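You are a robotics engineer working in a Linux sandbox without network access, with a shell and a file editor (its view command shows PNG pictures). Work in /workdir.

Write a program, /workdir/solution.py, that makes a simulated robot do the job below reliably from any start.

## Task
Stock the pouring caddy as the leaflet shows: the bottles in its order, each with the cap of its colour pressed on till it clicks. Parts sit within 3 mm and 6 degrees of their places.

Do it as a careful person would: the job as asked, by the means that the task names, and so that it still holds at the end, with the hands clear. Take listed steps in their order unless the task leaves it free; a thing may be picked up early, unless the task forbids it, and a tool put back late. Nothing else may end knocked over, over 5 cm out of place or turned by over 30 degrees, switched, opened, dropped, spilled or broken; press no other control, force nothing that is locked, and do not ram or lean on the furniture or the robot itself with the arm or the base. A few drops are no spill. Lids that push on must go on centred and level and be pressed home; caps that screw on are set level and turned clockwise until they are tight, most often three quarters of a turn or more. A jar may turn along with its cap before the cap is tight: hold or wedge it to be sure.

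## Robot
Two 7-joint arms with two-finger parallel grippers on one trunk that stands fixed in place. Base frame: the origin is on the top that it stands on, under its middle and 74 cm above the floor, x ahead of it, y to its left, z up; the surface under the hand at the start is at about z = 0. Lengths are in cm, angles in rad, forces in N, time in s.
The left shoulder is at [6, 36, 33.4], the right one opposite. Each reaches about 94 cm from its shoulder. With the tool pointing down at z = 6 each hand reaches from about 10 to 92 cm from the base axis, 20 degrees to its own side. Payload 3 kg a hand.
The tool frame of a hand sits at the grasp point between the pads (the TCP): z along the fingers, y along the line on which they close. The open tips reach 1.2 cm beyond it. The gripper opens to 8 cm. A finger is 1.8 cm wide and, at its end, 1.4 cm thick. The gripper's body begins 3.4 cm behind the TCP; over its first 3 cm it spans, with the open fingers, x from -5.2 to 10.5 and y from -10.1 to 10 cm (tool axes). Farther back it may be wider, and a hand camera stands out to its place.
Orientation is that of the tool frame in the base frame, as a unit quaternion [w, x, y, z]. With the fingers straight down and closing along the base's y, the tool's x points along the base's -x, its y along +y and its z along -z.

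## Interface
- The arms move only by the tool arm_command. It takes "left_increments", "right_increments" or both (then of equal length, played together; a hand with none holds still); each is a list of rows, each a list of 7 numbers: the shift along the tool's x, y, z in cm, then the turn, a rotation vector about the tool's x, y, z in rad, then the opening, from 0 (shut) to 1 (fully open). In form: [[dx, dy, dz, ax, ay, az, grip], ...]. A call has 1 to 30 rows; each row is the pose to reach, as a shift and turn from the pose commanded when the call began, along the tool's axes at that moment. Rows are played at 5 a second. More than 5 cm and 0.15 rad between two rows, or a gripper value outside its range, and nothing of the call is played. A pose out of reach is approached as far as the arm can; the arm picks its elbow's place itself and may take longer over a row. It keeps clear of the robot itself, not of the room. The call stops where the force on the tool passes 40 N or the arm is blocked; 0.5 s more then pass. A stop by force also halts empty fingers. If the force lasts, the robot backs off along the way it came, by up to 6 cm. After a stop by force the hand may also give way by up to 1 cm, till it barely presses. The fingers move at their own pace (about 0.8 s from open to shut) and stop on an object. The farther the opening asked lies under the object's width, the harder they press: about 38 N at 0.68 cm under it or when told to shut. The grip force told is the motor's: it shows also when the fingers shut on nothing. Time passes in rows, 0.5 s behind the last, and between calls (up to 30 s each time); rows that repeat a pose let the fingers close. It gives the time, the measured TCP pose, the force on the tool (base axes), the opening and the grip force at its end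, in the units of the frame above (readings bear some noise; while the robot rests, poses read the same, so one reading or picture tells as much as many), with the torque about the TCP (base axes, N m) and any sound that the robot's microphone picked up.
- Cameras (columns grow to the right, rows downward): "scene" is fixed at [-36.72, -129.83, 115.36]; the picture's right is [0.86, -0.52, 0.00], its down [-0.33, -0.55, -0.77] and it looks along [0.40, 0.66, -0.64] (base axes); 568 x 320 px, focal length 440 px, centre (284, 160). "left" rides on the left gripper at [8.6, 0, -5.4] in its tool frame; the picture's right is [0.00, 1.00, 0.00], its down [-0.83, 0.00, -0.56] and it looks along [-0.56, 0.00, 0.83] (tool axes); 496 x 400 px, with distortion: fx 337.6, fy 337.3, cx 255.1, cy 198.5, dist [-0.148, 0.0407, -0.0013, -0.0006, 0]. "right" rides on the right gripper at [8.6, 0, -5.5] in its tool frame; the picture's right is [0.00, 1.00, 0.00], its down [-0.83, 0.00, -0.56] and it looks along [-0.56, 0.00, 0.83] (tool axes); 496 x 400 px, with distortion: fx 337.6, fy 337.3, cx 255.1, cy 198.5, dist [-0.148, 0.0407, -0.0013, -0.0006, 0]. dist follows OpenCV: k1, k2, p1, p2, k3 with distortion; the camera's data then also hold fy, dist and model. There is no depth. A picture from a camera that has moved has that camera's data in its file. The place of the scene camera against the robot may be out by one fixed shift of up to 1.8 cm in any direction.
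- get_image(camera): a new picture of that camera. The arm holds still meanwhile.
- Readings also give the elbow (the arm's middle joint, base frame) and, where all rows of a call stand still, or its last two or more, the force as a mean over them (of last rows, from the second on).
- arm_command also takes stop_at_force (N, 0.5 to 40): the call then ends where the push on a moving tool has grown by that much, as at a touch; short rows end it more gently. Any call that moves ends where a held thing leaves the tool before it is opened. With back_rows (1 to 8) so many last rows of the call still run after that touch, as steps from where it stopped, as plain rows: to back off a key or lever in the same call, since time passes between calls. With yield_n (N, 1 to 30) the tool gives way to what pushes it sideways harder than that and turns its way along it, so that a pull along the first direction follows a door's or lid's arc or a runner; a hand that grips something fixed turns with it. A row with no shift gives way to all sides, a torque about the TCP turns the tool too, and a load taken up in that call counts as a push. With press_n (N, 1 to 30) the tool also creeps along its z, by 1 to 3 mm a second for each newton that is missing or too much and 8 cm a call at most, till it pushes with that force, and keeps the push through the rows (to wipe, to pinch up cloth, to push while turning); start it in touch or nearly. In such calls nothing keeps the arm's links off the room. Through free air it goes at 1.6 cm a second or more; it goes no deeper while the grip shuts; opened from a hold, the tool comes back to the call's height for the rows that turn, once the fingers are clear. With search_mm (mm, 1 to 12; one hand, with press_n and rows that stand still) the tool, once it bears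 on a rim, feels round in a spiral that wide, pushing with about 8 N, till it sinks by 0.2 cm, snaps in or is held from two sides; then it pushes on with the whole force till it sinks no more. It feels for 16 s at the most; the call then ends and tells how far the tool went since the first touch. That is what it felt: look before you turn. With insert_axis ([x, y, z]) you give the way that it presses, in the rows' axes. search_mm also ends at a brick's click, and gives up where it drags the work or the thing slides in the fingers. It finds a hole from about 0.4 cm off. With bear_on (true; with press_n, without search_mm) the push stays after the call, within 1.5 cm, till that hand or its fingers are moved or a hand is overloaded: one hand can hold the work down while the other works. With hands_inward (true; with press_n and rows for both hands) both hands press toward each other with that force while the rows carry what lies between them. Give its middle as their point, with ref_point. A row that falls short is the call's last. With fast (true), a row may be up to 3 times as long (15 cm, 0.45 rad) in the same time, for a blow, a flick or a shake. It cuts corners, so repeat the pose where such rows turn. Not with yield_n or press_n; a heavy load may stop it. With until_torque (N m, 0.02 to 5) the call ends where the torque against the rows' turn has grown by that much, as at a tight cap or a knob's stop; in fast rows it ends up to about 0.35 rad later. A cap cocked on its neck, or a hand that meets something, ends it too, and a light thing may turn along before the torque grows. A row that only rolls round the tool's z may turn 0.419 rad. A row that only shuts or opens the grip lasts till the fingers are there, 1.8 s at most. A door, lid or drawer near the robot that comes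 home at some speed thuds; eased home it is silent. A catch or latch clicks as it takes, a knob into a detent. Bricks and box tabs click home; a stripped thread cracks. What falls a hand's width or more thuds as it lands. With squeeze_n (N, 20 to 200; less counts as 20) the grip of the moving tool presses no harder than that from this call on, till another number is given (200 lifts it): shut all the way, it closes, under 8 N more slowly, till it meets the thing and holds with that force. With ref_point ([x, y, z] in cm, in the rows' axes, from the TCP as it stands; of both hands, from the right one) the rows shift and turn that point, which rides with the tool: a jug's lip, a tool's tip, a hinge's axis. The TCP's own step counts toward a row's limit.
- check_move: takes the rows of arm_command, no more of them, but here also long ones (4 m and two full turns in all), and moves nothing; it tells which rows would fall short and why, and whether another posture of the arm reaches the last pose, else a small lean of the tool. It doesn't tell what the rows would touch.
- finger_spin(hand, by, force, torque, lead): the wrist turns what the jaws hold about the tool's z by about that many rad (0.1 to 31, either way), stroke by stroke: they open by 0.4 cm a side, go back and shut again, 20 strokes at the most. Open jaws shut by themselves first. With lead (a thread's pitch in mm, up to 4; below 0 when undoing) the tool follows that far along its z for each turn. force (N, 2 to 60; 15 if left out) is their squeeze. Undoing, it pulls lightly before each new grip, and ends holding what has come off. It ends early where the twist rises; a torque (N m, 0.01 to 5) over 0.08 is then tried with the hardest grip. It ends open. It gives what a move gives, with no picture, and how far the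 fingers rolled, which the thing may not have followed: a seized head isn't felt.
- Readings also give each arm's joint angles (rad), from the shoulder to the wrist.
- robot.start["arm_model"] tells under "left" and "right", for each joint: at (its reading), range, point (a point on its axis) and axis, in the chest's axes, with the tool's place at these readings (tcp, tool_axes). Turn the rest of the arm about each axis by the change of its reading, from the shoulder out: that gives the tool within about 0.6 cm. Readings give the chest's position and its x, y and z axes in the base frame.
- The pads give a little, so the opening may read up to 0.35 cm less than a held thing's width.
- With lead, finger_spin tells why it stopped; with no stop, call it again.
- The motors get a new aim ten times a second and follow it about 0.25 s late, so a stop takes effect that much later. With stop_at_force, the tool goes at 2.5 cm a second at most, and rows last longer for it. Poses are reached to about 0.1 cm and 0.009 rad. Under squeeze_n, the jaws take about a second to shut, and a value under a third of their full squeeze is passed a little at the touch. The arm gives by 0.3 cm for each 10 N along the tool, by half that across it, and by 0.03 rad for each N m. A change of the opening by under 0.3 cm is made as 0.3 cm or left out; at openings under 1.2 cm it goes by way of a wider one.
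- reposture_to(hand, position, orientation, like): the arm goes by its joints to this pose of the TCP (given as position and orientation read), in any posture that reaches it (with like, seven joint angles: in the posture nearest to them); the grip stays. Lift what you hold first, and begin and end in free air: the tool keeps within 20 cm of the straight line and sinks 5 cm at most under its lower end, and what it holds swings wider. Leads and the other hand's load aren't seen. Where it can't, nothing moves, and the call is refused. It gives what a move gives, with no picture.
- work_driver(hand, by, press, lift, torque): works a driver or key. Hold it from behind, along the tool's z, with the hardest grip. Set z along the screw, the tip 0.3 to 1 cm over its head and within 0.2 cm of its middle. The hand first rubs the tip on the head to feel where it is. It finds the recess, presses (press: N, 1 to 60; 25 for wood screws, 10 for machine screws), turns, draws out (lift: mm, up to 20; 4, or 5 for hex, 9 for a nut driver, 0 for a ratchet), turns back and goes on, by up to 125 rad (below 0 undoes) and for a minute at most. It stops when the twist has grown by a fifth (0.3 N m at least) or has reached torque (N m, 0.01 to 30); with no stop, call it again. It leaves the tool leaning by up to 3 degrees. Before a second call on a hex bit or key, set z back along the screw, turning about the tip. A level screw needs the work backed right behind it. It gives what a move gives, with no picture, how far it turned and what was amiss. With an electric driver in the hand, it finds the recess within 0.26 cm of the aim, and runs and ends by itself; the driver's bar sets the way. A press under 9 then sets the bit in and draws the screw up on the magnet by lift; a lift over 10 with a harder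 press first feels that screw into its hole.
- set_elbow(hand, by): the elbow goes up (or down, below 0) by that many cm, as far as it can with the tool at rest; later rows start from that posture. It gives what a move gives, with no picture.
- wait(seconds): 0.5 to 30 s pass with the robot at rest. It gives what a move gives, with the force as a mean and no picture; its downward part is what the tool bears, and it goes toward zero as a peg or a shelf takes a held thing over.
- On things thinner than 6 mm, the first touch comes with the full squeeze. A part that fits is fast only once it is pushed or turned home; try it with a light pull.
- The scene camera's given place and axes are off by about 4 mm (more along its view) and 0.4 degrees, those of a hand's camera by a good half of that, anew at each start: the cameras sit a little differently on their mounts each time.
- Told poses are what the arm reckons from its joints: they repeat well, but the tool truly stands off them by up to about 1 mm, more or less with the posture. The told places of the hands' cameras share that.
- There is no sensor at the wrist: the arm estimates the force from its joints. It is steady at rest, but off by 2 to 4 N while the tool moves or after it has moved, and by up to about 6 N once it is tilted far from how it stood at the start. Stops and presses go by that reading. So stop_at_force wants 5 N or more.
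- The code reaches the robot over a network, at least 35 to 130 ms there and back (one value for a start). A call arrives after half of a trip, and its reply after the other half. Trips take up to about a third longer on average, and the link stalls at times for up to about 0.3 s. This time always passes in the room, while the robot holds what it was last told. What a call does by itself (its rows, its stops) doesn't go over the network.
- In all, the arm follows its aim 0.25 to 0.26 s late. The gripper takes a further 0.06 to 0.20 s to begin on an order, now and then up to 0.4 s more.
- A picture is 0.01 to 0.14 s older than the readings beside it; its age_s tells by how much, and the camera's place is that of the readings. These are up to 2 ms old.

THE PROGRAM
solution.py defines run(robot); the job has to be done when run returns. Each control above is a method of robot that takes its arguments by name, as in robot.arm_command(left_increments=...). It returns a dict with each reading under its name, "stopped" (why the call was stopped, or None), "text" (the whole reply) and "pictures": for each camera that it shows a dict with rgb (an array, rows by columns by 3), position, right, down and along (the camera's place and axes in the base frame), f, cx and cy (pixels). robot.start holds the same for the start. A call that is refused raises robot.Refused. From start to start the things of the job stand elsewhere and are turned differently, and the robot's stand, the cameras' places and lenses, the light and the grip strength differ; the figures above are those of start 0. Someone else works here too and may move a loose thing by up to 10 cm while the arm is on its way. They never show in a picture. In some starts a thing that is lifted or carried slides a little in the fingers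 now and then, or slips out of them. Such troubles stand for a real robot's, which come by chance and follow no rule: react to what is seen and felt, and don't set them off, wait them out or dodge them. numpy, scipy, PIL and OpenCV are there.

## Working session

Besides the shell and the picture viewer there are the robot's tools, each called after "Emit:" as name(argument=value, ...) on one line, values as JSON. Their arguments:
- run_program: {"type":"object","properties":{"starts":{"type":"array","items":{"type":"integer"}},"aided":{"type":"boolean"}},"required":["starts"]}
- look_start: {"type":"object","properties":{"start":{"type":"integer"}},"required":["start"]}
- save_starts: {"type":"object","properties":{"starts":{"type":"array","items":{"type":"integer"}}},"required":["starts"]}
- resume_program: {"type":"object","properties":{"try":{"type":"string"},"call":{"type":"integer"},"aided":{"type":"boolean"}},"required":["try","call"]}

Start 0 reads:
clock: 0.0
left_position: [53.43, -2.84, 25.36]
left_orientation: [0.0, -0.001, 1.0, 0.0]
left_wrist_force: [0.0, 0.0, 0.0]
left_torque: [0.0, 0.0, 0.0]
left_finger_gap: 8.0
left_finger_force: 0.1
left_joint angles: [0.618, 0.272, 0.073, 1.918, -0.024, 0.951, 0.703]
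left_elbow: [19.0, 26.0, 61.59]
right_position: [45.95, -46.97, 30.12]
right_orientation: [-0.001, 0.0, 1.0, 0.0]
right_wrist_force: [0.0, 0.0, 0.0]
right_torque: [0.0, 0.0, 0.0]
right_finger_gap: 8.0
right_finger_force: 0.1
right_joint angles: [-0.267, -0.367, -0.002, 2.543, -0.002, 0.969, -0.267]
right_elbow: [2.49, -35.1, 65.9]
chest position: [-0.01, -0.01, 33.41]
chest axes: [[1.0, 0.0004, 0.0], [-0.0004, 1.0, 0.0], [0.0, 0.0, 1.0]]
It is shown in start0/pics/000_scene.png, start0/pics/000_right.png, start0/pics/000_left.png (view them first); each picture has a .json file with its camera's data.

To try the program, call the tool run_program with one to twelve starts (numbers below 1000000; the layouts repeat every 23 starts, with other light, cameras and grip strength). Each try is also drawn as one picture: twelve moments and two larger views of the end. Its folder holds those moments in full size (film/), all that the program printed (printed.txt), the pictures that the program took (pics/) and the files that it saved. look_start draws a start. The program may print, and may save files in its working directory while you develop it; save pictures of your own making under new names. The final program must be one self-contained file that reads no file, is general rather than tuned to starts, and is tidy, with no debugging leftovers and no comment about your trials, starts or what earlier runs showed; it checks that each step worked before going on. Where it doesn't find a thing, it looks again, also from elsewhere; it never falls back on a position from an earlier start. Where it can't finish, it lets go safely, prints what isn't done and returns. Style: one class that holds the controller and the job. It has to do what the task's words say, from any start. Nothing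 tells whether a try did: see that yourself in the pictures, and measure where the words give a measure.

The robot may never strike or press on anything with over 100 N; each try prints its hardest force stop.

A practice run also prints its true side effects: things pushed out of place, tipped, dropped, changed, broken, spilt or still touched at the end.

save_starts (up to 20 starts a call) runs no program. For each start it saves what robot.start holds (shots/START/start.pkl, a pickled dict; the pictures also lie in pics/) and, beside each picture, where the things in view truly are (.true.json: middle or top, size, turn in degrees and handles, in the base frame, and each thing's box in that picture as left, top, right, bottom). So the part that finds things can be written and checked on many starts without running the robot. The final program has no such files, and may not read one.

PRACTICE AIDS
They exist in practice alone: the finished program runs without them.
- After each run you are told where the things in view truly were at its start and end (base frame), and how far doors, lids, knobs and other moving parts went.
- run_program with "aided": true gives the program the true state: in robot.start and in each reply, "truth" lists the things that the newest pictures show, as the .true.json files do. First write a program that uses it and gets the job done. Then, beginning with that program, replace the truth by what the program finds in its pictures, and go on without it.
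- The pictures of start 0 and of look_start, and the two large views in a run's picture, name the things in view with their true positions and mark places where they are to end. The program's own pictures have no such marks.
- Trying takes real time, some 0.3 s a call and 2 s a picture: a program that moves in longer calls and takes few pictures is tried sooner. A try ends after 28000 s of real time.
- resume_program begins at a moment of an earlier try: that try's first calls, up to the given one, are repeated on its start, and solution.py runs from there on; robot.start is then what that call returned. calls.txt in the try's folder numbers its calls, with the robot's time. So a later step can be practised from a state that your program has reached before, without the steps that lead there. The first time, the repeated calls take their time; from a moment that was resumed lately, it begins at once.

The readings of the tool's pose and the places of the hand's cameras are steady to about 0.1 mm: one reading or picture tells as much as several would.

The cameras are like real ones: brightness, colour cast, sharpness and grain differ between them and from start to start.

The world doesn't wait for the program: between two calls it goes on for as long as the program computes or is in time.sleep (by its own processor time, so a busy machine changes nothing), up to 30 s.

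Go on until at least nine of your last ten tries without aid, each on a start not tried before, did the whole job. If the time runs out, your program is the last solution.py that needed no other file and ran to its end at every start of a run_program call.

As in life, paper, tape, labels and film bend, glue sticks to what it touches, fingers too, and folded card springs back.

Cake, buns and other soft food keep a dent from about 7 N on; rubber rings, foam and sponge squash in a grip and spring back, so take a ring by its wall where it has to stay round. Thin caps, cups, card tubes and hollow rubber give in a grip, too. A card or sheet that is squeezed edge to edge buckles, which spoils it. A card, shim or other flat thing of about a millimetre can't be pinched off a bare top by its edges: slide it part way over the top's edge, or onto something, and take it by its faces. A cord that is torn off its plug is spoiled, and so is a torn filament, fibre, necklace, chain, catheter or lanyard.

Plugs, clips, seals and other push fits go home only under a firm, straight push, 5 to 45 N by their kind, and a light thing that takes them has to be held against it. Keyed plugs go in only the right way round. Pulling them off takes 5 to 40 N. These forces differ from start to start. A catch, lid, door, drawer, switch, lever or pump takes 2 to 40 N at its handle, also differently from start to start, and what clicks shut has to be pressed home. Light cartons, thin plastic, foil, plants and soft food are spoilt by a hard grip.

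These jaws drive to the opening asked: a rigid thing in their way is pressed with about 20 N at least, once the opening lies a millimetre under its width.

```bash
cd /workdir; ls -laR . | head -50; cat start0/pics/*.json; nproc; free -g; python3 -c "import cv2, scipy, numpy; print(cv2.__version__, scipy.__version__, numpy.__version__)"; pip list 2>/dev/null
```

```text
.:
total 16
drwxr-xr-x  4 agent agent 4096 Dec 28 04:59 .
drwxr-xr-x 22 root  root  4096 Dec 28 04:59 ..
drwxr-xr-x  2 agent agent 4096 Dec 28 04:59 pics
drwxr-xr-x  3 agent agent 4096 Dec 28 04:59 start0

./pics:
total 8
drwxr-xr-x 2 agent agent 4096 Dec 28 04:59 .
drwxr-xr-x 4 agent agent 4096 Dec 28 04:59 ..

./start0:
total 12
drwxr-xr-x 3 agent agent 4096 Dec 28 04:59 .
drwxr-xr-x 4 agent agent 4096 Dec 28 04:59 ..
drwxr-xr-x 2 agent agent 4096 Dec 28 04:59 pics

./start0/pics:
total 888
drwxr-xr-x 2 agent agent   4096 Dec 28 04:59 .
drwxr-xr-x 3 agent agent   4096 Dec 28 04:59 ..
-rw-r--r-- 1 agent agent    270 Jan  1  1970 000_left.json
-rw-r--r-- 1 agent agent 281593 Jan  1  1970 000_left.png
-rw-r--r-- 1 agent agent    272 Jan  1  1970 000_right.json
-rw-r--r-- 1 agent agent 288400 Jan  1  1970 000_right.png
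-rw-r--r-- 1 agent agent    197 Jan  1  1970 000_scene.json
-rw-r--r-- 1 agent agent 313806 Jan  1  1970 000_scene.png
{"position": [44.88, -2.86, 30.93], "right": [-0.0027, 1.0, 0.0007], "down": [0.8269, 0.0019, 0.5622], "along": [0.5622, 0.0022, -0.8269], "f": 337.6, "cx": 255.1, "cy": 198.5, "fy": 337.3, "dist": [-0.148, 0.0407, -0.0013, -0.0006, 0], "model": "radial", "age_s": 0.03}{"position": [37.41, -47.08, 35.54], "right": [-0.0015, 1.0, 0.0015], "down": [0.8281, 0.0004, 0.5605], "along": [0.5605, 0.0021, -0.8281], "f": 337.6, "cx": 255.1, "cy": 198.5, "fy": 337.3, "dist": [-0.148, 0.0407, -0.0013, -0.0006, 0], "model": "radial", "age_s": 0.034}{"position": [-36.72, -129.83, 115.36], "right": [0.8554, -0.518, 0.0], "down": [-0.3316, -0.5475, -0.7683], "along": [0.398, 0.6572, -0.6401], "f": 439.6, "cx": 284.0, "cy": 160.0, "age_s": 0.044}2
               total        used        free      shared  buff/cache   available
Mem:               3           0           3           0           0           3
Swap:              0           0           0
4.12.0 1.16.1 2.3.5
```

View /workdir/start0/pics/000_scene.png

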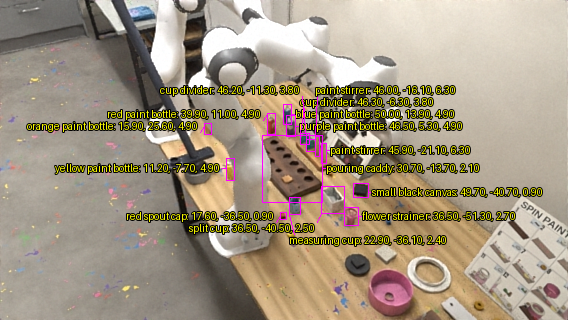

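View /workdir/start0/pics/000_right.png

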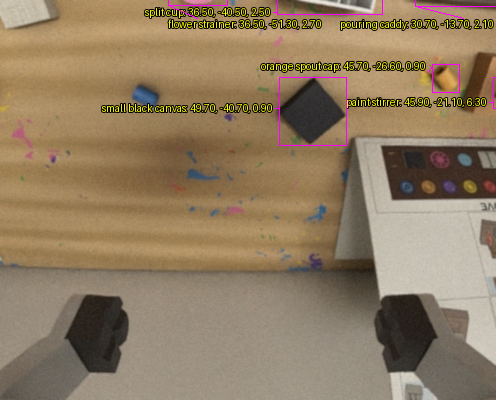

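View /workdir/start0/pics/000_left.png

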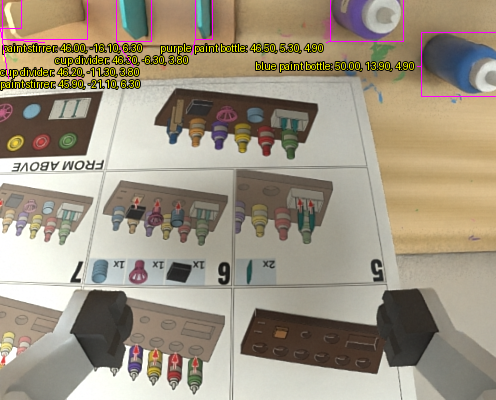

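Emit:
save_starts(starts=[0,1,2,3,4,5,6,7,8,9,10,11])

```text
shots/0: start.pkl, pics/000_scene.true.json, pics/000_right.true.json, pics/000_left.true.json
shots/1: start.pkl, pics/000_scene.true.json, pics/000_right.true.json, pics/000_left.true.json
shots/2: start.pkl, pics/000_scene.true.json, pics/000_right.true.json, pics/000_left.true.json
shots/3: start.pkl, pics/000_scene.true.json, pics/000_right.true.json, pics/000_left.true.json
shots/4: start.pkl, pics/000_scene.true.json, pics/000_right.true.json, pics/000_left.true.json
shots/5: start.pkl, pics/000_scene.true.json, pics/000_right.true.json, pics/000_left.true.json
shots/6: start.pkl, pics/000_scene.true.json, pics/000_right.true.json, pics/000_left.true.json
shots/7: start.pkl, pics/000_scene.true.json, pics/000_right.true.json, pics/000_left.true.json
shots/8: start.pkl, pics/000_scene.true.json, pics/000_right.true.json, pics/000_left.true.json
shots/9: start.pkl, pics/000_scene.true.json, pics/000_right.true.json, pics/000_left.true.json
shots/10: start.pkl, pics/000_scene.true.json, pics/000_right.true.json, pics/000_left.true.json
shots/11: start.pkl, pics/000_scene.true.json, pics/000_right.true.json, pics/000_left.true.json
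```

```bash
cd /workdir; ls -R shots | head -40; cat shots/0/pics/*scene.true.json
```

```text
shots:
0
1
10
11
2
3
4
5
6
7
8
9

shots/0:
pics
start.pkl

shots/0/pics:
000_left.json
000_left.png
000_left.true.json
000_right.json
000_right.png
000_right.true.json
000_scene.json
000_scene.png
000_scene.true.json

shots/1:
pics
start.pkl

shots/1/pics:
000_left.json
000_left.png
000_left.true.json
000_right.json
000_right.png
000_right.true.json
{"time_s": 0.0, "things": [{"name": "pouring caddy", "centre": [30.7, -13.7, 2.1], "size": [35.6, 15.0, 4.2], "yaw": -90.0, "tilt": 0, "foot_top_z": [0.0, 4.2], "box": [262, 135, 322, 202]}, {"name": "red paint bottle", "centre": [39.9, 11.0, 4.9], "size": [3.6, 3.6, 9.8], "yaw": 43.0, "tilt": 0, "foot_top_z": [0.0, 9.8], "box": [267, 113, 275, 134]}, {"name": "orange paint bottle", "centre": [15.9, 25.6, 4.9], "size": [3.6, 3.6, 9.8], "yaw": 33.0, "tilt": 0, "foot_top_z": [0.0, 9.8], "box": [204, 123, 211, 134]}, {"name": "yellow paint bottle", "centre": [11.2, -7.7, 4.9], "size": [3.6, 3.6, 9.8], "yaw": 166.0, "tilt": 0, "foot_top_z": [0.0, 9.8], "box": [226, 158, 234, 180]}, {"name": "blue paint bottle", "centre": [50.0, 13.9, 4.9], "size": [3.6, 3.6, 9.8], "yaw": -147.0, "tilt": 0, "foot_top_z": [0.0, 9.8], "box": [283, 104, 291, 124]}, {"name": "purple paint bottle", "centre": [46.5, 5.3, 4.9], "size": [3.6, 3.6, 9.8], "yaw": -58.0, "tilt": 0, "foot_top_z": [0.0, 9.8], "box": [286, 115, 295, 136]}, {"name": "split cup", "centre": [36.5, -40.5, 2.5], "size": [7.8, 5.0, 5.0], "yaw": -97.0, "tilt": 0, "foot_top_z": [0.0, 5.0], "box": [321, 186, 344, 213]}, {"name": "cup divider", "centre": [46.3, -6.3, 3.8], "size": [0.3, 4.3, 6.6], "yaw": -92.0, "tilt": 0, "foot_top_z": [0.5, 7.1], "box": [300, 133, 309, 144]}, {"name": "paint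 stirrer", "centre": [46.0, -16.1, 6.3], "size": [1.8, 0.3, 11.5], "yaw": -2.0, "tilt": 2, "foot_top_z": [0.5, 12.0], "box": [315, 136, 319, 156]}, {"name": "cup divider", "centre": [46.2, -11.3, 3.8], "size": [0.3, 4.3, 6.6], "yaw": -92.0, "tilt": 0, "foot_top_z": [0.5, 7.1], "box": [306, 139, 315, 151]}, {"name": "paint stirrer", "centre": [45.9, -21.1, 6.3], "size": [1.8, 0.3, 11.5], "yaw": -2.0, "tilt": 2, "foot_top_z": [0.5, 12.0], "box": [321, 143, 326, 163]}, {"name": "measuring cup", "centre": [22.9, -36.1, 2.4], "size": [3.8, 3.8, 4.8], "yaw": 179.0, "tilt": 0, "foot_top_z": [0.0, 4.8], "box": [289, 197, 300, 214]}, {"name": "flower strainer", "centre": [36.5, -51.3, 2.7], "size": [4.8, 4.8, 5.3], "yaw": 116.0, "tilt": 0, "foot_top_z": [0.0, 5.3], "box": [344, 207, 358, 225]}, {"name": "small black canvas", "centre": [49.7, -40.7, 0.9], "size": [5.0, 5.0, 1.8], "yaw": 44.0, "tilt": 0, "foot_top_z": [0.0, 1.8], "box": [353, 183, 368, 197]}, {"name": "red spout cap", "centre": [17.6, -36.5, 0.9], "size": [1.7, 1.7, 2.4], "yaw": -107.0, "tilt": 90, "foot_top_z": [0.0, 1.7], "box": [280, 212, 286, 219]}, {"name": "orange spout cap", "centre": [45.7, -26.6, 0.9], "size": [1.7, 1.7, 2.4], "yaw": -130.0, "tilt": 90, "foot_top_z": [0.0, 1.7]}]}
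```

```bash
cd /workdir; cat > show.py <<'E'
import json,sys,pickle
import numpy as np
for s in sys.argv[1:]:
    d={}
    for c in ['scene','left','right']:
        j=json.load(open(f'shots/{s}/pics/000_{c}.true.json'))
        for t in j['things']:
            d[(t['name'],tuple(t['centre']))]=t
    print('start',s)
    st=pickle.load(open(f'shots/{s}/start.pkl','rb'))
    print(st['left_position'],st['right_position'],st['pictures']['scene']['position'])
    for k,t in sorted(d.items()): print('  ',{a:b for a,b in t.items() if a!='box'})
E
python3 show.py 0 1 2 3
python3 - <<'E'
import pickle
st=pickle.load(open('/workdir/shots/0/start.pkl','rb'))
for k,v in st.items():
    if k=='pictures':
        for c,p in v.items(): print(c,{a:(b if a!='rgb' else b.shape) for a,b in p.items()})
    else: print(k,v)
E
python3 - <<'E'
import cv2,numpy as np
for s in range(12):
    a=cv2.imread(f'/workdir/shots/{s}/pics/000_scene.png');l=cv2.imread(f'/workdir/shots/{s}/pics/000_left.png');r=cv2.imread(f'/workdir/shots/{s}/pics/000_right.png')
    a=cv2.resize(a,None,fx=2.5,fy=2.5,interpolation=cv2.INTER_CUBIC)
    h=np.vstack([l[::-1,::-1],r[::-1,::-1]])
    cv2.imwrite(f'/workdir/pics/s{s}.png',np.hstack([a,h]))
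E
```

```text
start 0
[53.43, -2.84, 25.36] [45.95, -46.97, 30.12] [ -36.72 -129.83  115.36]
   {'name': 'blue paint bottle', 'centre': [50.0, 13.9, 4.9], 'size': [3.6, 3.6, 9.8], 'yaw': -147.0, 'tilt': 0, 'foot_top_z': [0.0, 9.8]}
   {'name': 'cup divider', 'centre': [46.2, -11.3, 3.8], 'size': [0.3, 4.3, 6.6], 'yaw': -92.0, 'tilt': 0, 'foot_top_z': [0.5, 7.1]}
   {'name': 'cup divider', 'centre': [46.3, -6.3, 3.8], 'size': [0.3, 4.3, 6.6], 'yaw': -92.0, 'tilt': 0, 'foot_top_z': [0.5, 7.1]}
   {'name': 'flower strainer', 'centre': [36.5, -51.3, 2.7], 'size': [4.8, 4.8, 5.3], 'yaw': 116.0, 'tilt': 0, 'foot_top_z': [0.0, 5.3]}
   {'name': 'measuring cup', 'centre': [22.9, -36.1, 2.4], 'size': [3.8, 3.8, 4.8], 'yaw': 179.0, 'tilt': 0, 'foot_top_z': [0.0, 4.8]}
   {'name': 'orange paint bottle', 'centre': [15.9, 25.6, 4.9], 'size': [3.6, 3.6, 9.8], 'yaw': 33.0, 'tilt': 0, 'foot_top_z': [0.0, 9.8]}
   {'name': 'orange spout cap', 'centre': [45.7, -26.6, 0.9], 'size': [1.7, 1.7, 2.4], 'yaw': -130.0, 'tilt': 90, 'foot_top_z': [0.0, 1.7]}
   {'name': 'paint stirrer', 'centre': [45.9, -21.1, 6.3], 'size': [1.8, 0.3, 11.5], 'yaw': -2.0, 'tilt': 2, 'foot_top_z': [0.5, 12.0]}
   {'name': 'paint stirrer', 'centre': [46.0, -16.1, 6.3], 'size': [1.8, 0.3, 11.5], 'yaw': -2.0, 'tilt': 2, 'foot_top_z': [0.5, 12.0]}
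   {'name': 'pouring caddy', 'centre': [30.7, -13.7, 2.1], 'size': [35.6, 15.0, 4.2], 'yaw': -90.0, 'tilt': 0, 'foot_top_z': [0.0, 4.2]}
   {'name': 'purple paint bottle', 'centre': [46.5, 5.3, 4.9], 'size': [3.6, 3.6, 9.8], 'yaw': -58.0, 'tilt': 0, 'foot_top_z': [0.0, 9.8]}
   {'name': 'red paint bottle', 'centre': [39.9, 11.0, 4.9], 'size': [3.6, 3.6, 9.8], 'yaw': 43.0, 'tilt': 0, 'foot_top_z': [0.0, 9.8]}
   {'name': 'red spout cap', 'centre': [17.6, -36.5, 0.9], 'size': [1.7, 1.7, 2.4], 'yaw': -107.0, 'tilt': 90, 'foot_top_z': [0.0, 1.7]}
   {'name': 'small black canvas', 'centre': [49.7, -40.7, 0.9], 'size': [5.0, 5.0, 1.8], 'yaw': 44.0, 'tilt': 0, 'foot_top_z': [0.0, 1.8]}
   {'name': 'split cup', 'centre': [36.5, -40.5, 2.5], 'size': [7.8, 5.0, 5.0], 'yaw': -97.0, 'tilt': 0, 'foot_top_z': [0.0, 5.0]}
   {'name': 'yellow paint bottle', 'centre': [11.2, -7.7, 4.9], 'size': [3.6, 3.6, 9.8], 'yaw': 166.0, 'tilt': 0, 'foot_top_z': [0.0, 9.8]}
start 1
[66.11, 14.65, 28.63] [49.93, -36.52, 29.66] [  1.71 -76.83  63.98]
   {'name': 'cup divider', 'centre': [45.0, 7.4, 3.8], 'size': [0.3, 4.3, 6.6], 'yaw': -76.0, 'tilt': 0, 'foot_top_z': [0.5, 7.1]}
   {'name': 'cup divider', 'centre': [46.3, 2.5, 3.8], 'size': [0.3, 4.3, 6.6], 'yaw': -76.0, 'tilt': 0, 'foot_top_z': [0.5, 7.1]}
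   {'name': 'flower strainer', 'centre': [19.8, -43.1, 2.7], 'size': [4.8, 4.8, 5.3], 'yaw': -74.0, 'tilt': 0, 'foot_top_z': [0.0, 5.3]}
   {'name': 'green paint bottle', 'centre': [30.8, 23.0, 4.9], 'size': [3.6, 3.6, 9.8], 'yaw': 165.0, 'tilt': 0, 'foot_top_z': [0.0, 9.8]}
   {'name': 'measuring cup', 'centre': [31.5, -34.3, 2.4], 'size': [3.8, 3.8, 4.8], 'yaw': 84.0, 'tilt': 0, 'foot_top_z': [0.0, 4.8]}
   {'name': 'orange paint bottle', 'centre': [44.5, 37.0, 4.9], 'size': [3.6, 3.6, 9.8], 'yaw': -86.0, 'tilt': 0, 'foot_top_z': [0.0, 9.8]}
   {'name': 'orange spout cap', 'centre': [47.9, -14.5, 0.9], 'size': [1.7, 1.7, 2.4], 'yaw': -1.0, 'tilt': 90, 'foot_top_z': [0.0, 1.7]}
   {'name': 'paint stirrer', 'centre': [47.4, -2.1, 6.3], 'size': [1.8, 0.3, 11.5], 'yaw': 14.0, 'tilt': 2, 'foot_top_z': [0.5, 12.0]}
   {'name': 'paint stirrer', 'centre': [48.7, -7.0, 6.3], 'size': [1.8, 0.3, 11.5], 'yaw': 14.0, 'tilt': 2, 'foot_top_z': [0.5, 12.0]}
   {'name': 'pouring caddy', 'centre': [30.9, -0.4, 2.1], 'size': [35.6, 15.0, 4.2], 'yaw': -91.0, 'tilt': 0, 'foot_top_z': [0.0, 4.2]}
   {'name': 'purple paint bottle', 'centre': [48.1, 14.4, 4.9], 'size': [3.6, 3.6, 9.8], 'yaw': 165.0, 'tilt': 0, 'foot_top_z': [0.0, 9.8]}
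   {'name': 'red paint bottle', 'centre': [47.4, 25.4, 4.9], 'size': [3.6, 3.6, 9.8], 'yaw': 62.0, 'tilt': 0, 'foot_top_z': [0.0, 9.8]}
   {'name': 'red spout cap', 'centre': [37.6, -49.0, 0.9], 'size': [1.7, 1.7, 2.4], 'yaw': -101.0, 'tilt': 90, 'foot_top_z': [0.0, 1.7]}
   {'name': 'small black canvas', 'centre': [41.7, -24.7, 0.9], 'size': [5.0, 5.0, 1.8], 'yaw': -90.0, 'tilt': 0, 'foot_top_z': [0.0, 1.8]}
   {'name': 'split cup', 'centre': [32.3, -25.5, 2.5], 'size': [7.8, 5.0, 5.0], 'yaw': -130.0, 'tilt': 0, 'foot_top_z': [0.0, 5.0]}
   {'name': 'yellow spout cap', 'centre': [19.1, -19.8, 0.9], 'size': [1.7, 1.7, 2.4], 'yaw': 24.0, 'tilt': 90, 'foot_top_z': [0.0, 1.7]}
start 2
[41.16, 56.24, 35.69] [48.38, 3.55, 32.61] [  4.25 -11.81  93.94]
   {'name': 'blue paint bottle', 'centre': [43.7, 67.7, 4.9], 'size': [3.6, 3.6, 9.8], 'yaw': -48.0, 'tilt': 0, 'foot_top_z': [0.0, 9.8]}
   {'name': 'cup divider', 'centre': [44.7, 55.4, 3.8], 'size': [0.3, 4.3, 6.6], 'yaw': -85.0, 'tilt': 0, 'foot_top_z': [0.5, 7.1]}
   {'name': 'cup divider', 'centre': [45.1, 50.5, 3.8], 'size': [0.3, 4.3, 6.6], 'yaw': -85.0, 'tilt': 0, 'foot_top_z': [0.5, 7.1]}
   {'name': 'flower strainer', 'centre': [31.5, 21.9, 2.7], 'size': [4.8, 4.8, 5.3], 'yaw': -104.0, 'tilt': 0, 'foot_top_z': [0.0, 5.3]}
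   {'name': 'green paint bottle', 'centre': [27.0, 76.6, 4.9], 'size': [3.6, 3.6, 9.8], 'yaw': -26.0, 'tilt': 0, 'foot_top_z': [0.0, 9.8]}
   {'name': 'measuring cup', 'centre': [8.1, 12.0, 2.4], 'size': [3.8, 3.8, 4.8], 'yaw': -166.0, 'tilt': 0, 'foot_top_z': [0.0, 4.8]}
   {'name': 'orange paint bottle', 'centre': [45.7, 77.3, 4.9], 'size': [3.6, 3.6, 9.8], 'yaw': -180.0, 'tilt': 0, 'foot_top_z': [0.0, 9.8]}
   {'name': 'orange spout cap', 'centre': [33.2, 5.5, 0.9], 'size': [1.7, 1.7, 2.4], 'yaw': -27.0, 'tilt': 90, 'foot_top_z': [0.0, 1.7]}
   {'name': 'paint stirrer', 'centre': [45.6, 45.7, 6.3], 'size': [1.8, 0.3, 11.5], 'yaw': 5.0, 'tilt': 2, 'foot_top_z': [0.5, 12.0]}
   {'name': 'paint stirrer', 'centre': [46.0, 40.7, 6.3], 'size': [1.8, 0.3, 11.5], 'yaw': 5.0, 'tilt': 2, 'foot_top_z': [0.5, 12.0]}
   {'name': 'pouring caddy', 'centre': [31.1, 48.1, 2.1], 'size': [35.6, 15.0, 4.2], 'yaw': -92.0, 'tilt': 0, 'foot_top_z': [0.0, 4.2]}
   {'name': 'purple paint bottle', 'centre': [13.7, 74.2, 4.9], 'size': [3.6, 3.6, 9.8], 'yaw': 131.0, 'tilt': 0, 'foot_top_z': [0.0, 9.8]}
   {'name': 'red paint bottle', 'centre': [38.2, 77.1, 4.9], 'size': [3.6, 3.6, 9.8], 'yaw': -12.0, 'tilt': 0, 'foot_top_z': [0.0, 9.8]}
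   {'name': 'small black canvas', 'centre': [49.3, 32.4, 0.9], 'size': [5.0, 5.0, 1.8], 'yaw': 175.0, 'tilt': 0, 'foot_top_z': [0.0, 1.8]}
   {'name': 'split cup', 'centre': [43.7, 14.2, 2.5], 'size': [7.8, 5.0, 5.0], 'yaw': -119.0, 'tilt': 0, 'foot_top_z': [0.0, 5.0]}
   {'name': 'yellow paint bottle', 'centre': [41.5, 83.8, 4.9], 'size': [3.6, 3.6, 9.8], 'yaw': -146.0, 'tilt': 0, 'foot_top_z': [0.0, 9.8]}
start 3
[38.45, 49.61, 29.4] [53.1, 3.84, 32.07] [-28.73 -32.52 111.97]
   {'name': 'blue paint bottle', 'centre': [52.4, 68.3, 4.9], 'size': [3.6, 3.6, 9.8], 'yaw': 175.0, 'tilt': 0, 'foot_top_z': [0.0, 9.8]}
   {'name': 'cup divider', 'centre': [44.0, 39.5, 3.8], 'size': [0.3, 4.3, 6.6], 'yaw': -90.0, 'tilt': 0, 'foot_top_z': [0.5, 7.1]}
   {'name': 'cup divider', 'centre': [44.0, 44.5, 3.8], 'size': [0.3, 4.3, 6.6], 'yaw': -90.0, 'tilt': 0, 'foot_top_z': [0.5, 7.1]}
   {'name': 'flower strainer', 'centre': [9.8, 20.0, 2.7], 'size': [4.8, 4.8, 5.3], 'yaw': 77.0, 'tilt': 0, 'foot_top_z': [0.0, 5.3]}
   {'name': 'green paint bottle', 'centre': [29.5, 71.3, 4.9], 'size': [3.6, 3.6, 9.8], 'yaw': 109.0, 'tilt': 0, 'foot_top_z': [0.0, 9.8]}
   {'name': 'measuring cup', 'centre': [50.2, 3.1, 2.4], 'size': [3.8, 3.8, 4.8], 'yaw': 13.0, 'tilt': 0, 'foot_top_z': [0.0, 4.8]}
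   {'name': 'orange paint bottle', 'centre': [6.6, 52.9, 4.9], 'size': [3.6, 3.6, 9.8], 'yaw': 54.0, 'tilt': 0, 'foot_top_z': [0.0, 9.8]}
   {'name': 'orange spout cap', 'centre': [41.9, 14.4, 0.9], 'size': [1.7, 1.7, 2.4], 'yaw': 91.0, 'tilt': 90, 'foot_top_z': [0.0, 1.7]}
   {'name': 'paint stirrer', 'centre': [44.0, 29.7, 6.3], 'size': [1.8, 0.3, 11.5], 'yaw': 0.0, 'tilt': 2, 'foot_top_z': [0.5, 12.0]}
   {'name': 'paint stirrer', 'centre': [44.0, 34.7, 6.3], 'size': [1.8, 0.3, 11.5], 'yaw': 0.0, 'tilt': 2, 'foot_top_z': [0.5, 12.0]}
   {'name': 'pouring caddy', 'centre': [30.8, 36.8, 2.1], 'size': [35.6, 15.0, 4.2], 'yaw': -90.0, 'tilt': 0, 'foot_top_z': [0.0, 4.2]}
   {'name': 'red paint bottle', 'centre': [18.5, 34.1, 4.9], 'size': [3.6, 3.6, 9.8], 'yaw': 135.0, 'tilt': 0, 'foot_top_z': [0.0, 9.8]}
   {'name': 'red spout cap', 'centre': [44.0, 22.8, 0.9], 'size': [1.7, 1.7, 2.4], 'yaw': 161.0, 'tilt': 90, 'foot_top_z': [0.0, 1.7]}
   {'name': 'small black canvas', 'centre': [34.8, 10.5, 0.9], 'size': [5.0, 5.0, 1.8], 'yaw': -20.0, 'tilt': 0, 'foot_top_z': [0.0, 1.8]}
   {'name': 'split cup', 'centre': [43.5, -7.9, 2.5], 'size': [7.8, 5.0, 5.0], 'yaw': -19.0, 'tilt': 0, 'foot_top_z': [0.0, 5.0]}
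   {'name': 'yellow paint bottle', 'centre': [43.9, 56.6, 4.9], 'size': [3.6, 3.6, 9.8], 'yaw': 69.0, 'tilt': 0, 'foot_top_z': [0.0, 9.8]}
stopped None
text clock: 0.0
left_position: [53.43, -2.84, 25.36]
left_orientation: [0.0, -0.001, 1.0, 0.0]
left_wrist_force: [0.0, 0.0, 0.0]
left_torque: [0.0, 0.0, 0.0]
left_finger_gap: 8.0
left_finger_force: 0.1
left_joint angles: [0.618, 0.272, 0.073, 1.918, -0.024, 0.951, 0.703]
left_elbow: [19.0, 26.0, 61.59]
right_position: [45.95, -46.97, 30.12]
right_orientation: [-0.001, 0.0, 1.0, 0.0]
right_wrist_force: [0.0, 0.0, 0.0]
right_torque: [0.0, 0.0, 0.0]
right_finger_gap: 8.0
right_finger_force: 0.1
right_joint angles: [-0.267, -0.367, -0.002, 2.543, -0.002, 0.969, -0.267]
right_elbow: [2.49, -35.1, 65.9]
chest position: [-0.01, -0.01, 33.41]
chest axes: [[1.0, 0.0004, 0.0], [-0.0004, 1.0, 0.0], [0.0, 0.0, 1.0]]
clock 0.0
left_position [53.43, -2.84, 25.36]
left_orientation [0.0, -0.001, 1.0, 0.0]
left_wrist_force [0.0, 0.0, 0.0]
left_torque [0.0, 0.0, 0.0]
left_finger_gap 8.0
left_finger_force 0.1
left_joint angles [0.618, 0.272, 0.073, 1.918, -0.024, 0.951, 0.703]
left_elbow [19.0, 26.0, 61.59]
right_position [45.95, -46.97, 30.12]
right_orientation [-0.001, 0.0, 1.0, 0.0]
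right_wrist_force [0.0, 0.0, 0.0]
right_torque [0.0, 0.0, 0.0]
right_finger_gap 8.0
right_finger_force 0.1
right_joint angles [-0.267, -0.367, -0.002, 2.543, -0.002, 0.969, -0.267]
right_elbow [2.49, -35.1, 65.9]
chest position [-0.01, -0.01, 33.41]
chest axes [[1.0, 0.0004, 0.0], [-0.0004, 1.0, 0.0], [0.0, 0.0, 1.0]]
scene {'position': array([ -36.72, -129.83,  115.36]), 'right': array([ 0.8554, -0.518 ,  0.    ]), 'down': array([-0.3316, -0.5475, -0.7683]), 'along': array([ 0.398 ,  0.6572, -0.6401]), 'f': 439.6, 'cx': 284.0, 'cy': 160.0, 'age_s': 0.044, 'rgb': (320, 568, 3)}
right {'position': array([ 37.41, -47.08,  35.54]), 'right': array([-0.0015,  1.    ,  0.0015]), 'down': array([8.281e-01, 4.000e-04, 5.605e-01]), 'along': array([ 0.5605,  0.0021, -0.8281]), 'f': 337.6, 'cx': 255.1, 'cy': 198.5, 'fy': 337.3, 'dist': array([-0.148 ,  0.0407, -0.0013, -0.0006,  0.    ]), 'model': 'radial', 'age_s': 0.034, 'rgb': (400, 496, 3)}
left {'position': array([44.88, -2.86, 30.93]), 'right': array([-2.7e-03,  1.0e+00,  7.0e-04]), 'down': array([0.8269, 0.0019, 0.5622]), 'along': array([ 0.5622,  0.0022, -0.8269]), 'f': 337.6, 'cx': 255.1, 'cy': 198.5, 'fy': 337.3, 'dist': array([-0.148 ,  0.0407, -0.0013, -0.0006,  0.    ]), 'model': 'radial', 'age_s': 0.03, 'rgb': (400, 496, 3)}
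arm_model {'left': {'at': [0.61715, 0.27227, 0.07418, 1.91812, -0.02426, 0.95086, 0.70407], 'range': [[-2.86234, 2.86234], [-1.72788, 1.72788], [-2.86234, 2.86234], [0.10472, 3.03687], [-2.86234, 2.86234], [-0.57596, 3.12414], [-3.64774, 2.07694]], 'point': [[6.0, 36.0, 0.0], [6.0, 36.0, 0.0], [12.93, 31.08, 30.44], [19.04, 26.0, 28.23], [46.69, 2.85, 12.67], [46.69, 2.85, 12.67], [53.42, -2.85, 1.98]], 'axis': [[0.0, 0.0, -1.0], [0.5786, 0.8156, 0.0], [-0.2193, 0.1556, -0.9632], [0.6352, 0.7721, -0.0199], [-0.6216, 0.5264, 0.58], [0.6462, 0.7632, -0.0002], [-0.0007, 0.0009, 1.0]], 'slides': [False, False, False, False, False, False, False], 'tcp': [53.42, -2.86, -8.02], 'tool_axes': [[-1.0, -0.0015, -0.0007], [-0.0015, 1.0, -0.0009], [0.0007, -0.0009, -1.0]]}, 'right': {'at': [-0.26634, -0.36704, -0.0014, 2.54225, -0.00157, 0.96813, -0.26721], 'range': [[-2.86234, 2.86234], [-1.72788, 1.72788], [-2.86234, 2.86234], [0.10472, 3.03687], [-2.86234, 2.86234], [-0.57596, 3.12414], [-3.64774, 2.07694]], 'point': [[6.0, -36.0, 0.0], [6.0, -36.0, 0.0], [-4.94, -33.01, 29.5], [2.48, -35.05, 32.46], [37.48, -44.65, 17.43], [37.48, -44.65, 17.43], [45.95, -46.97, 6.71]], 'axis': [[0.0, 0.0, 1.0], [0.2633, 0.9647, 0.0], [-0.3462, 0.0945, 0.9334], [0.2646, 0.9644, 0.0005], [0.7936, -0.2174, -0.5682], [0.2637, 0.9646, -0.0008], [-0.0018, -0.0003, -1.0]], 'slides': [False, False, False, False, False, False, False], 'tcp': [45.93, -46.97, -3.29], 'tool_axes': [[-1.0, -0.0004, 0.0018], [-0.0004, 1.0, -0.0003], [-0.0018, -0.0003, -1.0]]}}
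```

View /workdir/pics/s0.png

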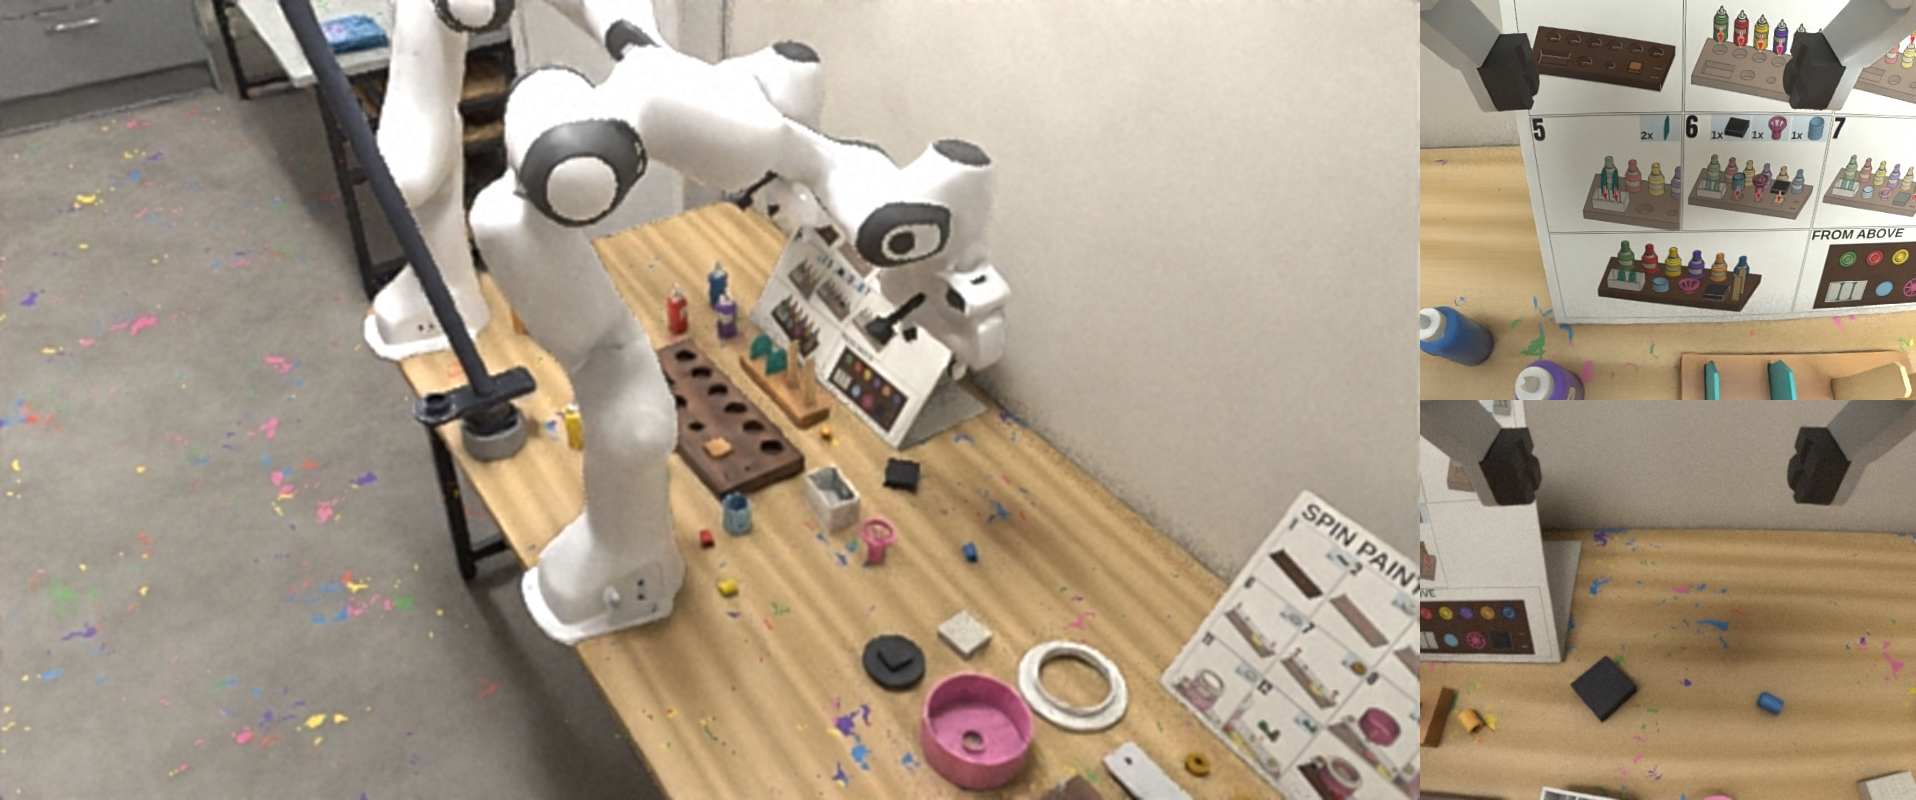

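View /workdir/pics/s1.png

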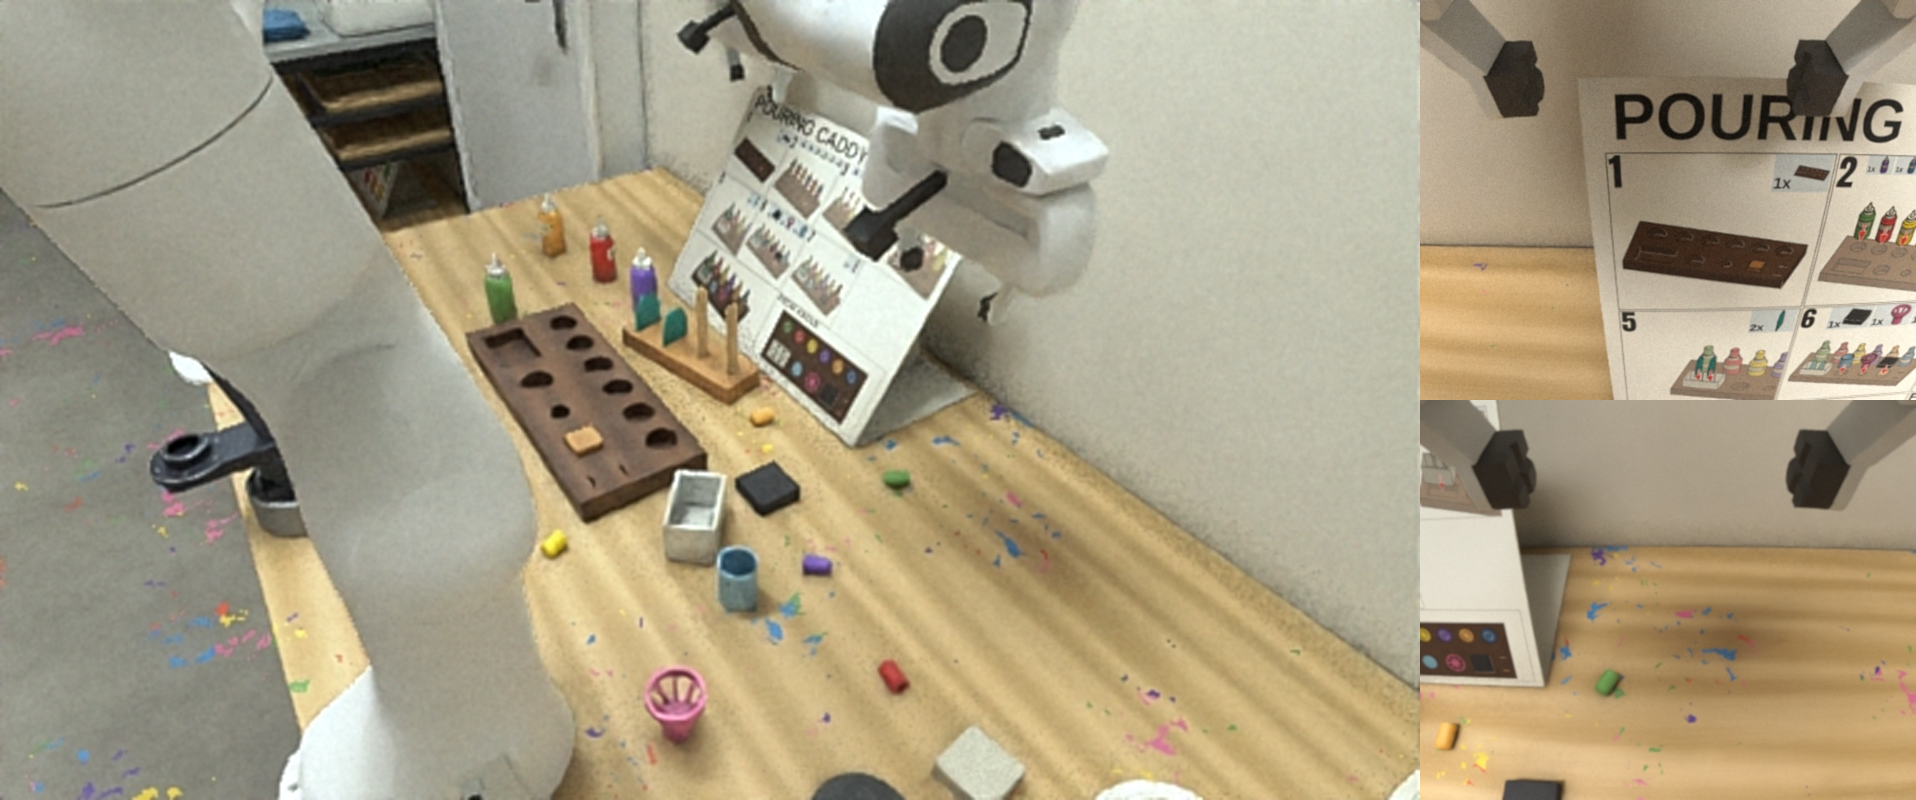

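```bash
cd /workdir; python3 - <<'E'
import cv2,numpy as np
for k in range(3):
    ims=[cv2.resize(cv2.imread(f'shots/{s}/pics/000_scene.png'),None,fx=1.7,fy=1.7,interpolation=cv2.INTER_CUBIC) for s in range(4*k,4*k+4)]
    cv2.imwrite(f'pics/sc{k}.png',np.vstack([np.hstack(ims[:2]),np.hstack(ims[2:])]))
ims=[cv2.imread(f'shots/{s}/pics/000_left.png')[::-1,::-1] for s in range(12)]
cv2.imwrite('pics/lefts.png',np.vstack([np.hstack(ims[i:i+4]) for i in (0,4,8)]))
ims=[cv2.imread(f'shots/{s}/pics/000_right.png')[::-1,::-1] for s in range(12)]
cv2.imwrite('pics/rights.png',np.vstack([np.hstack(ims[i:i+4]) for i in (0,4,8)]))
E
```

```text
(no output)
```

Emit:
save_starts(starts=[12,13,14,15,16,17,18,19,20,21,22])

```text
shots/12: start.pkl, pics/000_scene.true.json, pics/000_right.true.json, pics/000_left.true.json
shots/13: start.pkl, pics/000_scene.true.json, pics/000_right.true.json, pics/000_left.true.json
shots/14: start.pkl, pics/000_scene.true.json, pics/000_right.true.json, pics/000_left.true.json
shots/15: start.pkl, pics/000_scene.true.json, pics/000_right.true.json, pics/000_left.true.json
shots/16: start.pkl, pics/000_scene.true.json, pics/000_right.true.json, pics/000_left.true.json
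shots/17: start.pkl, pics/000_scene.true.json, pics/000_right.true.json, pics/000_left.true.json
shots/18: start.pkl, pics/000_scene.true.json, pics/000_right.true.json, pics/000_left.true.json
shots/19: start.pkl, pics/000_scene.true.json, pics/000_right.true.json, pics/000_left.true.json
shots/20: start.pkl, pics/000_scene.true.json, pics/000_right.true.json, pics/000_left.true.json
shots/21: start.pkl, pics/000_scene.true.json, pics/000_right.true.json, pics/000_left.true.json
shots/22: start.pkl, pics/000_scene.true.json, pics/000_right.true.json, pics/000_left.true.json
```

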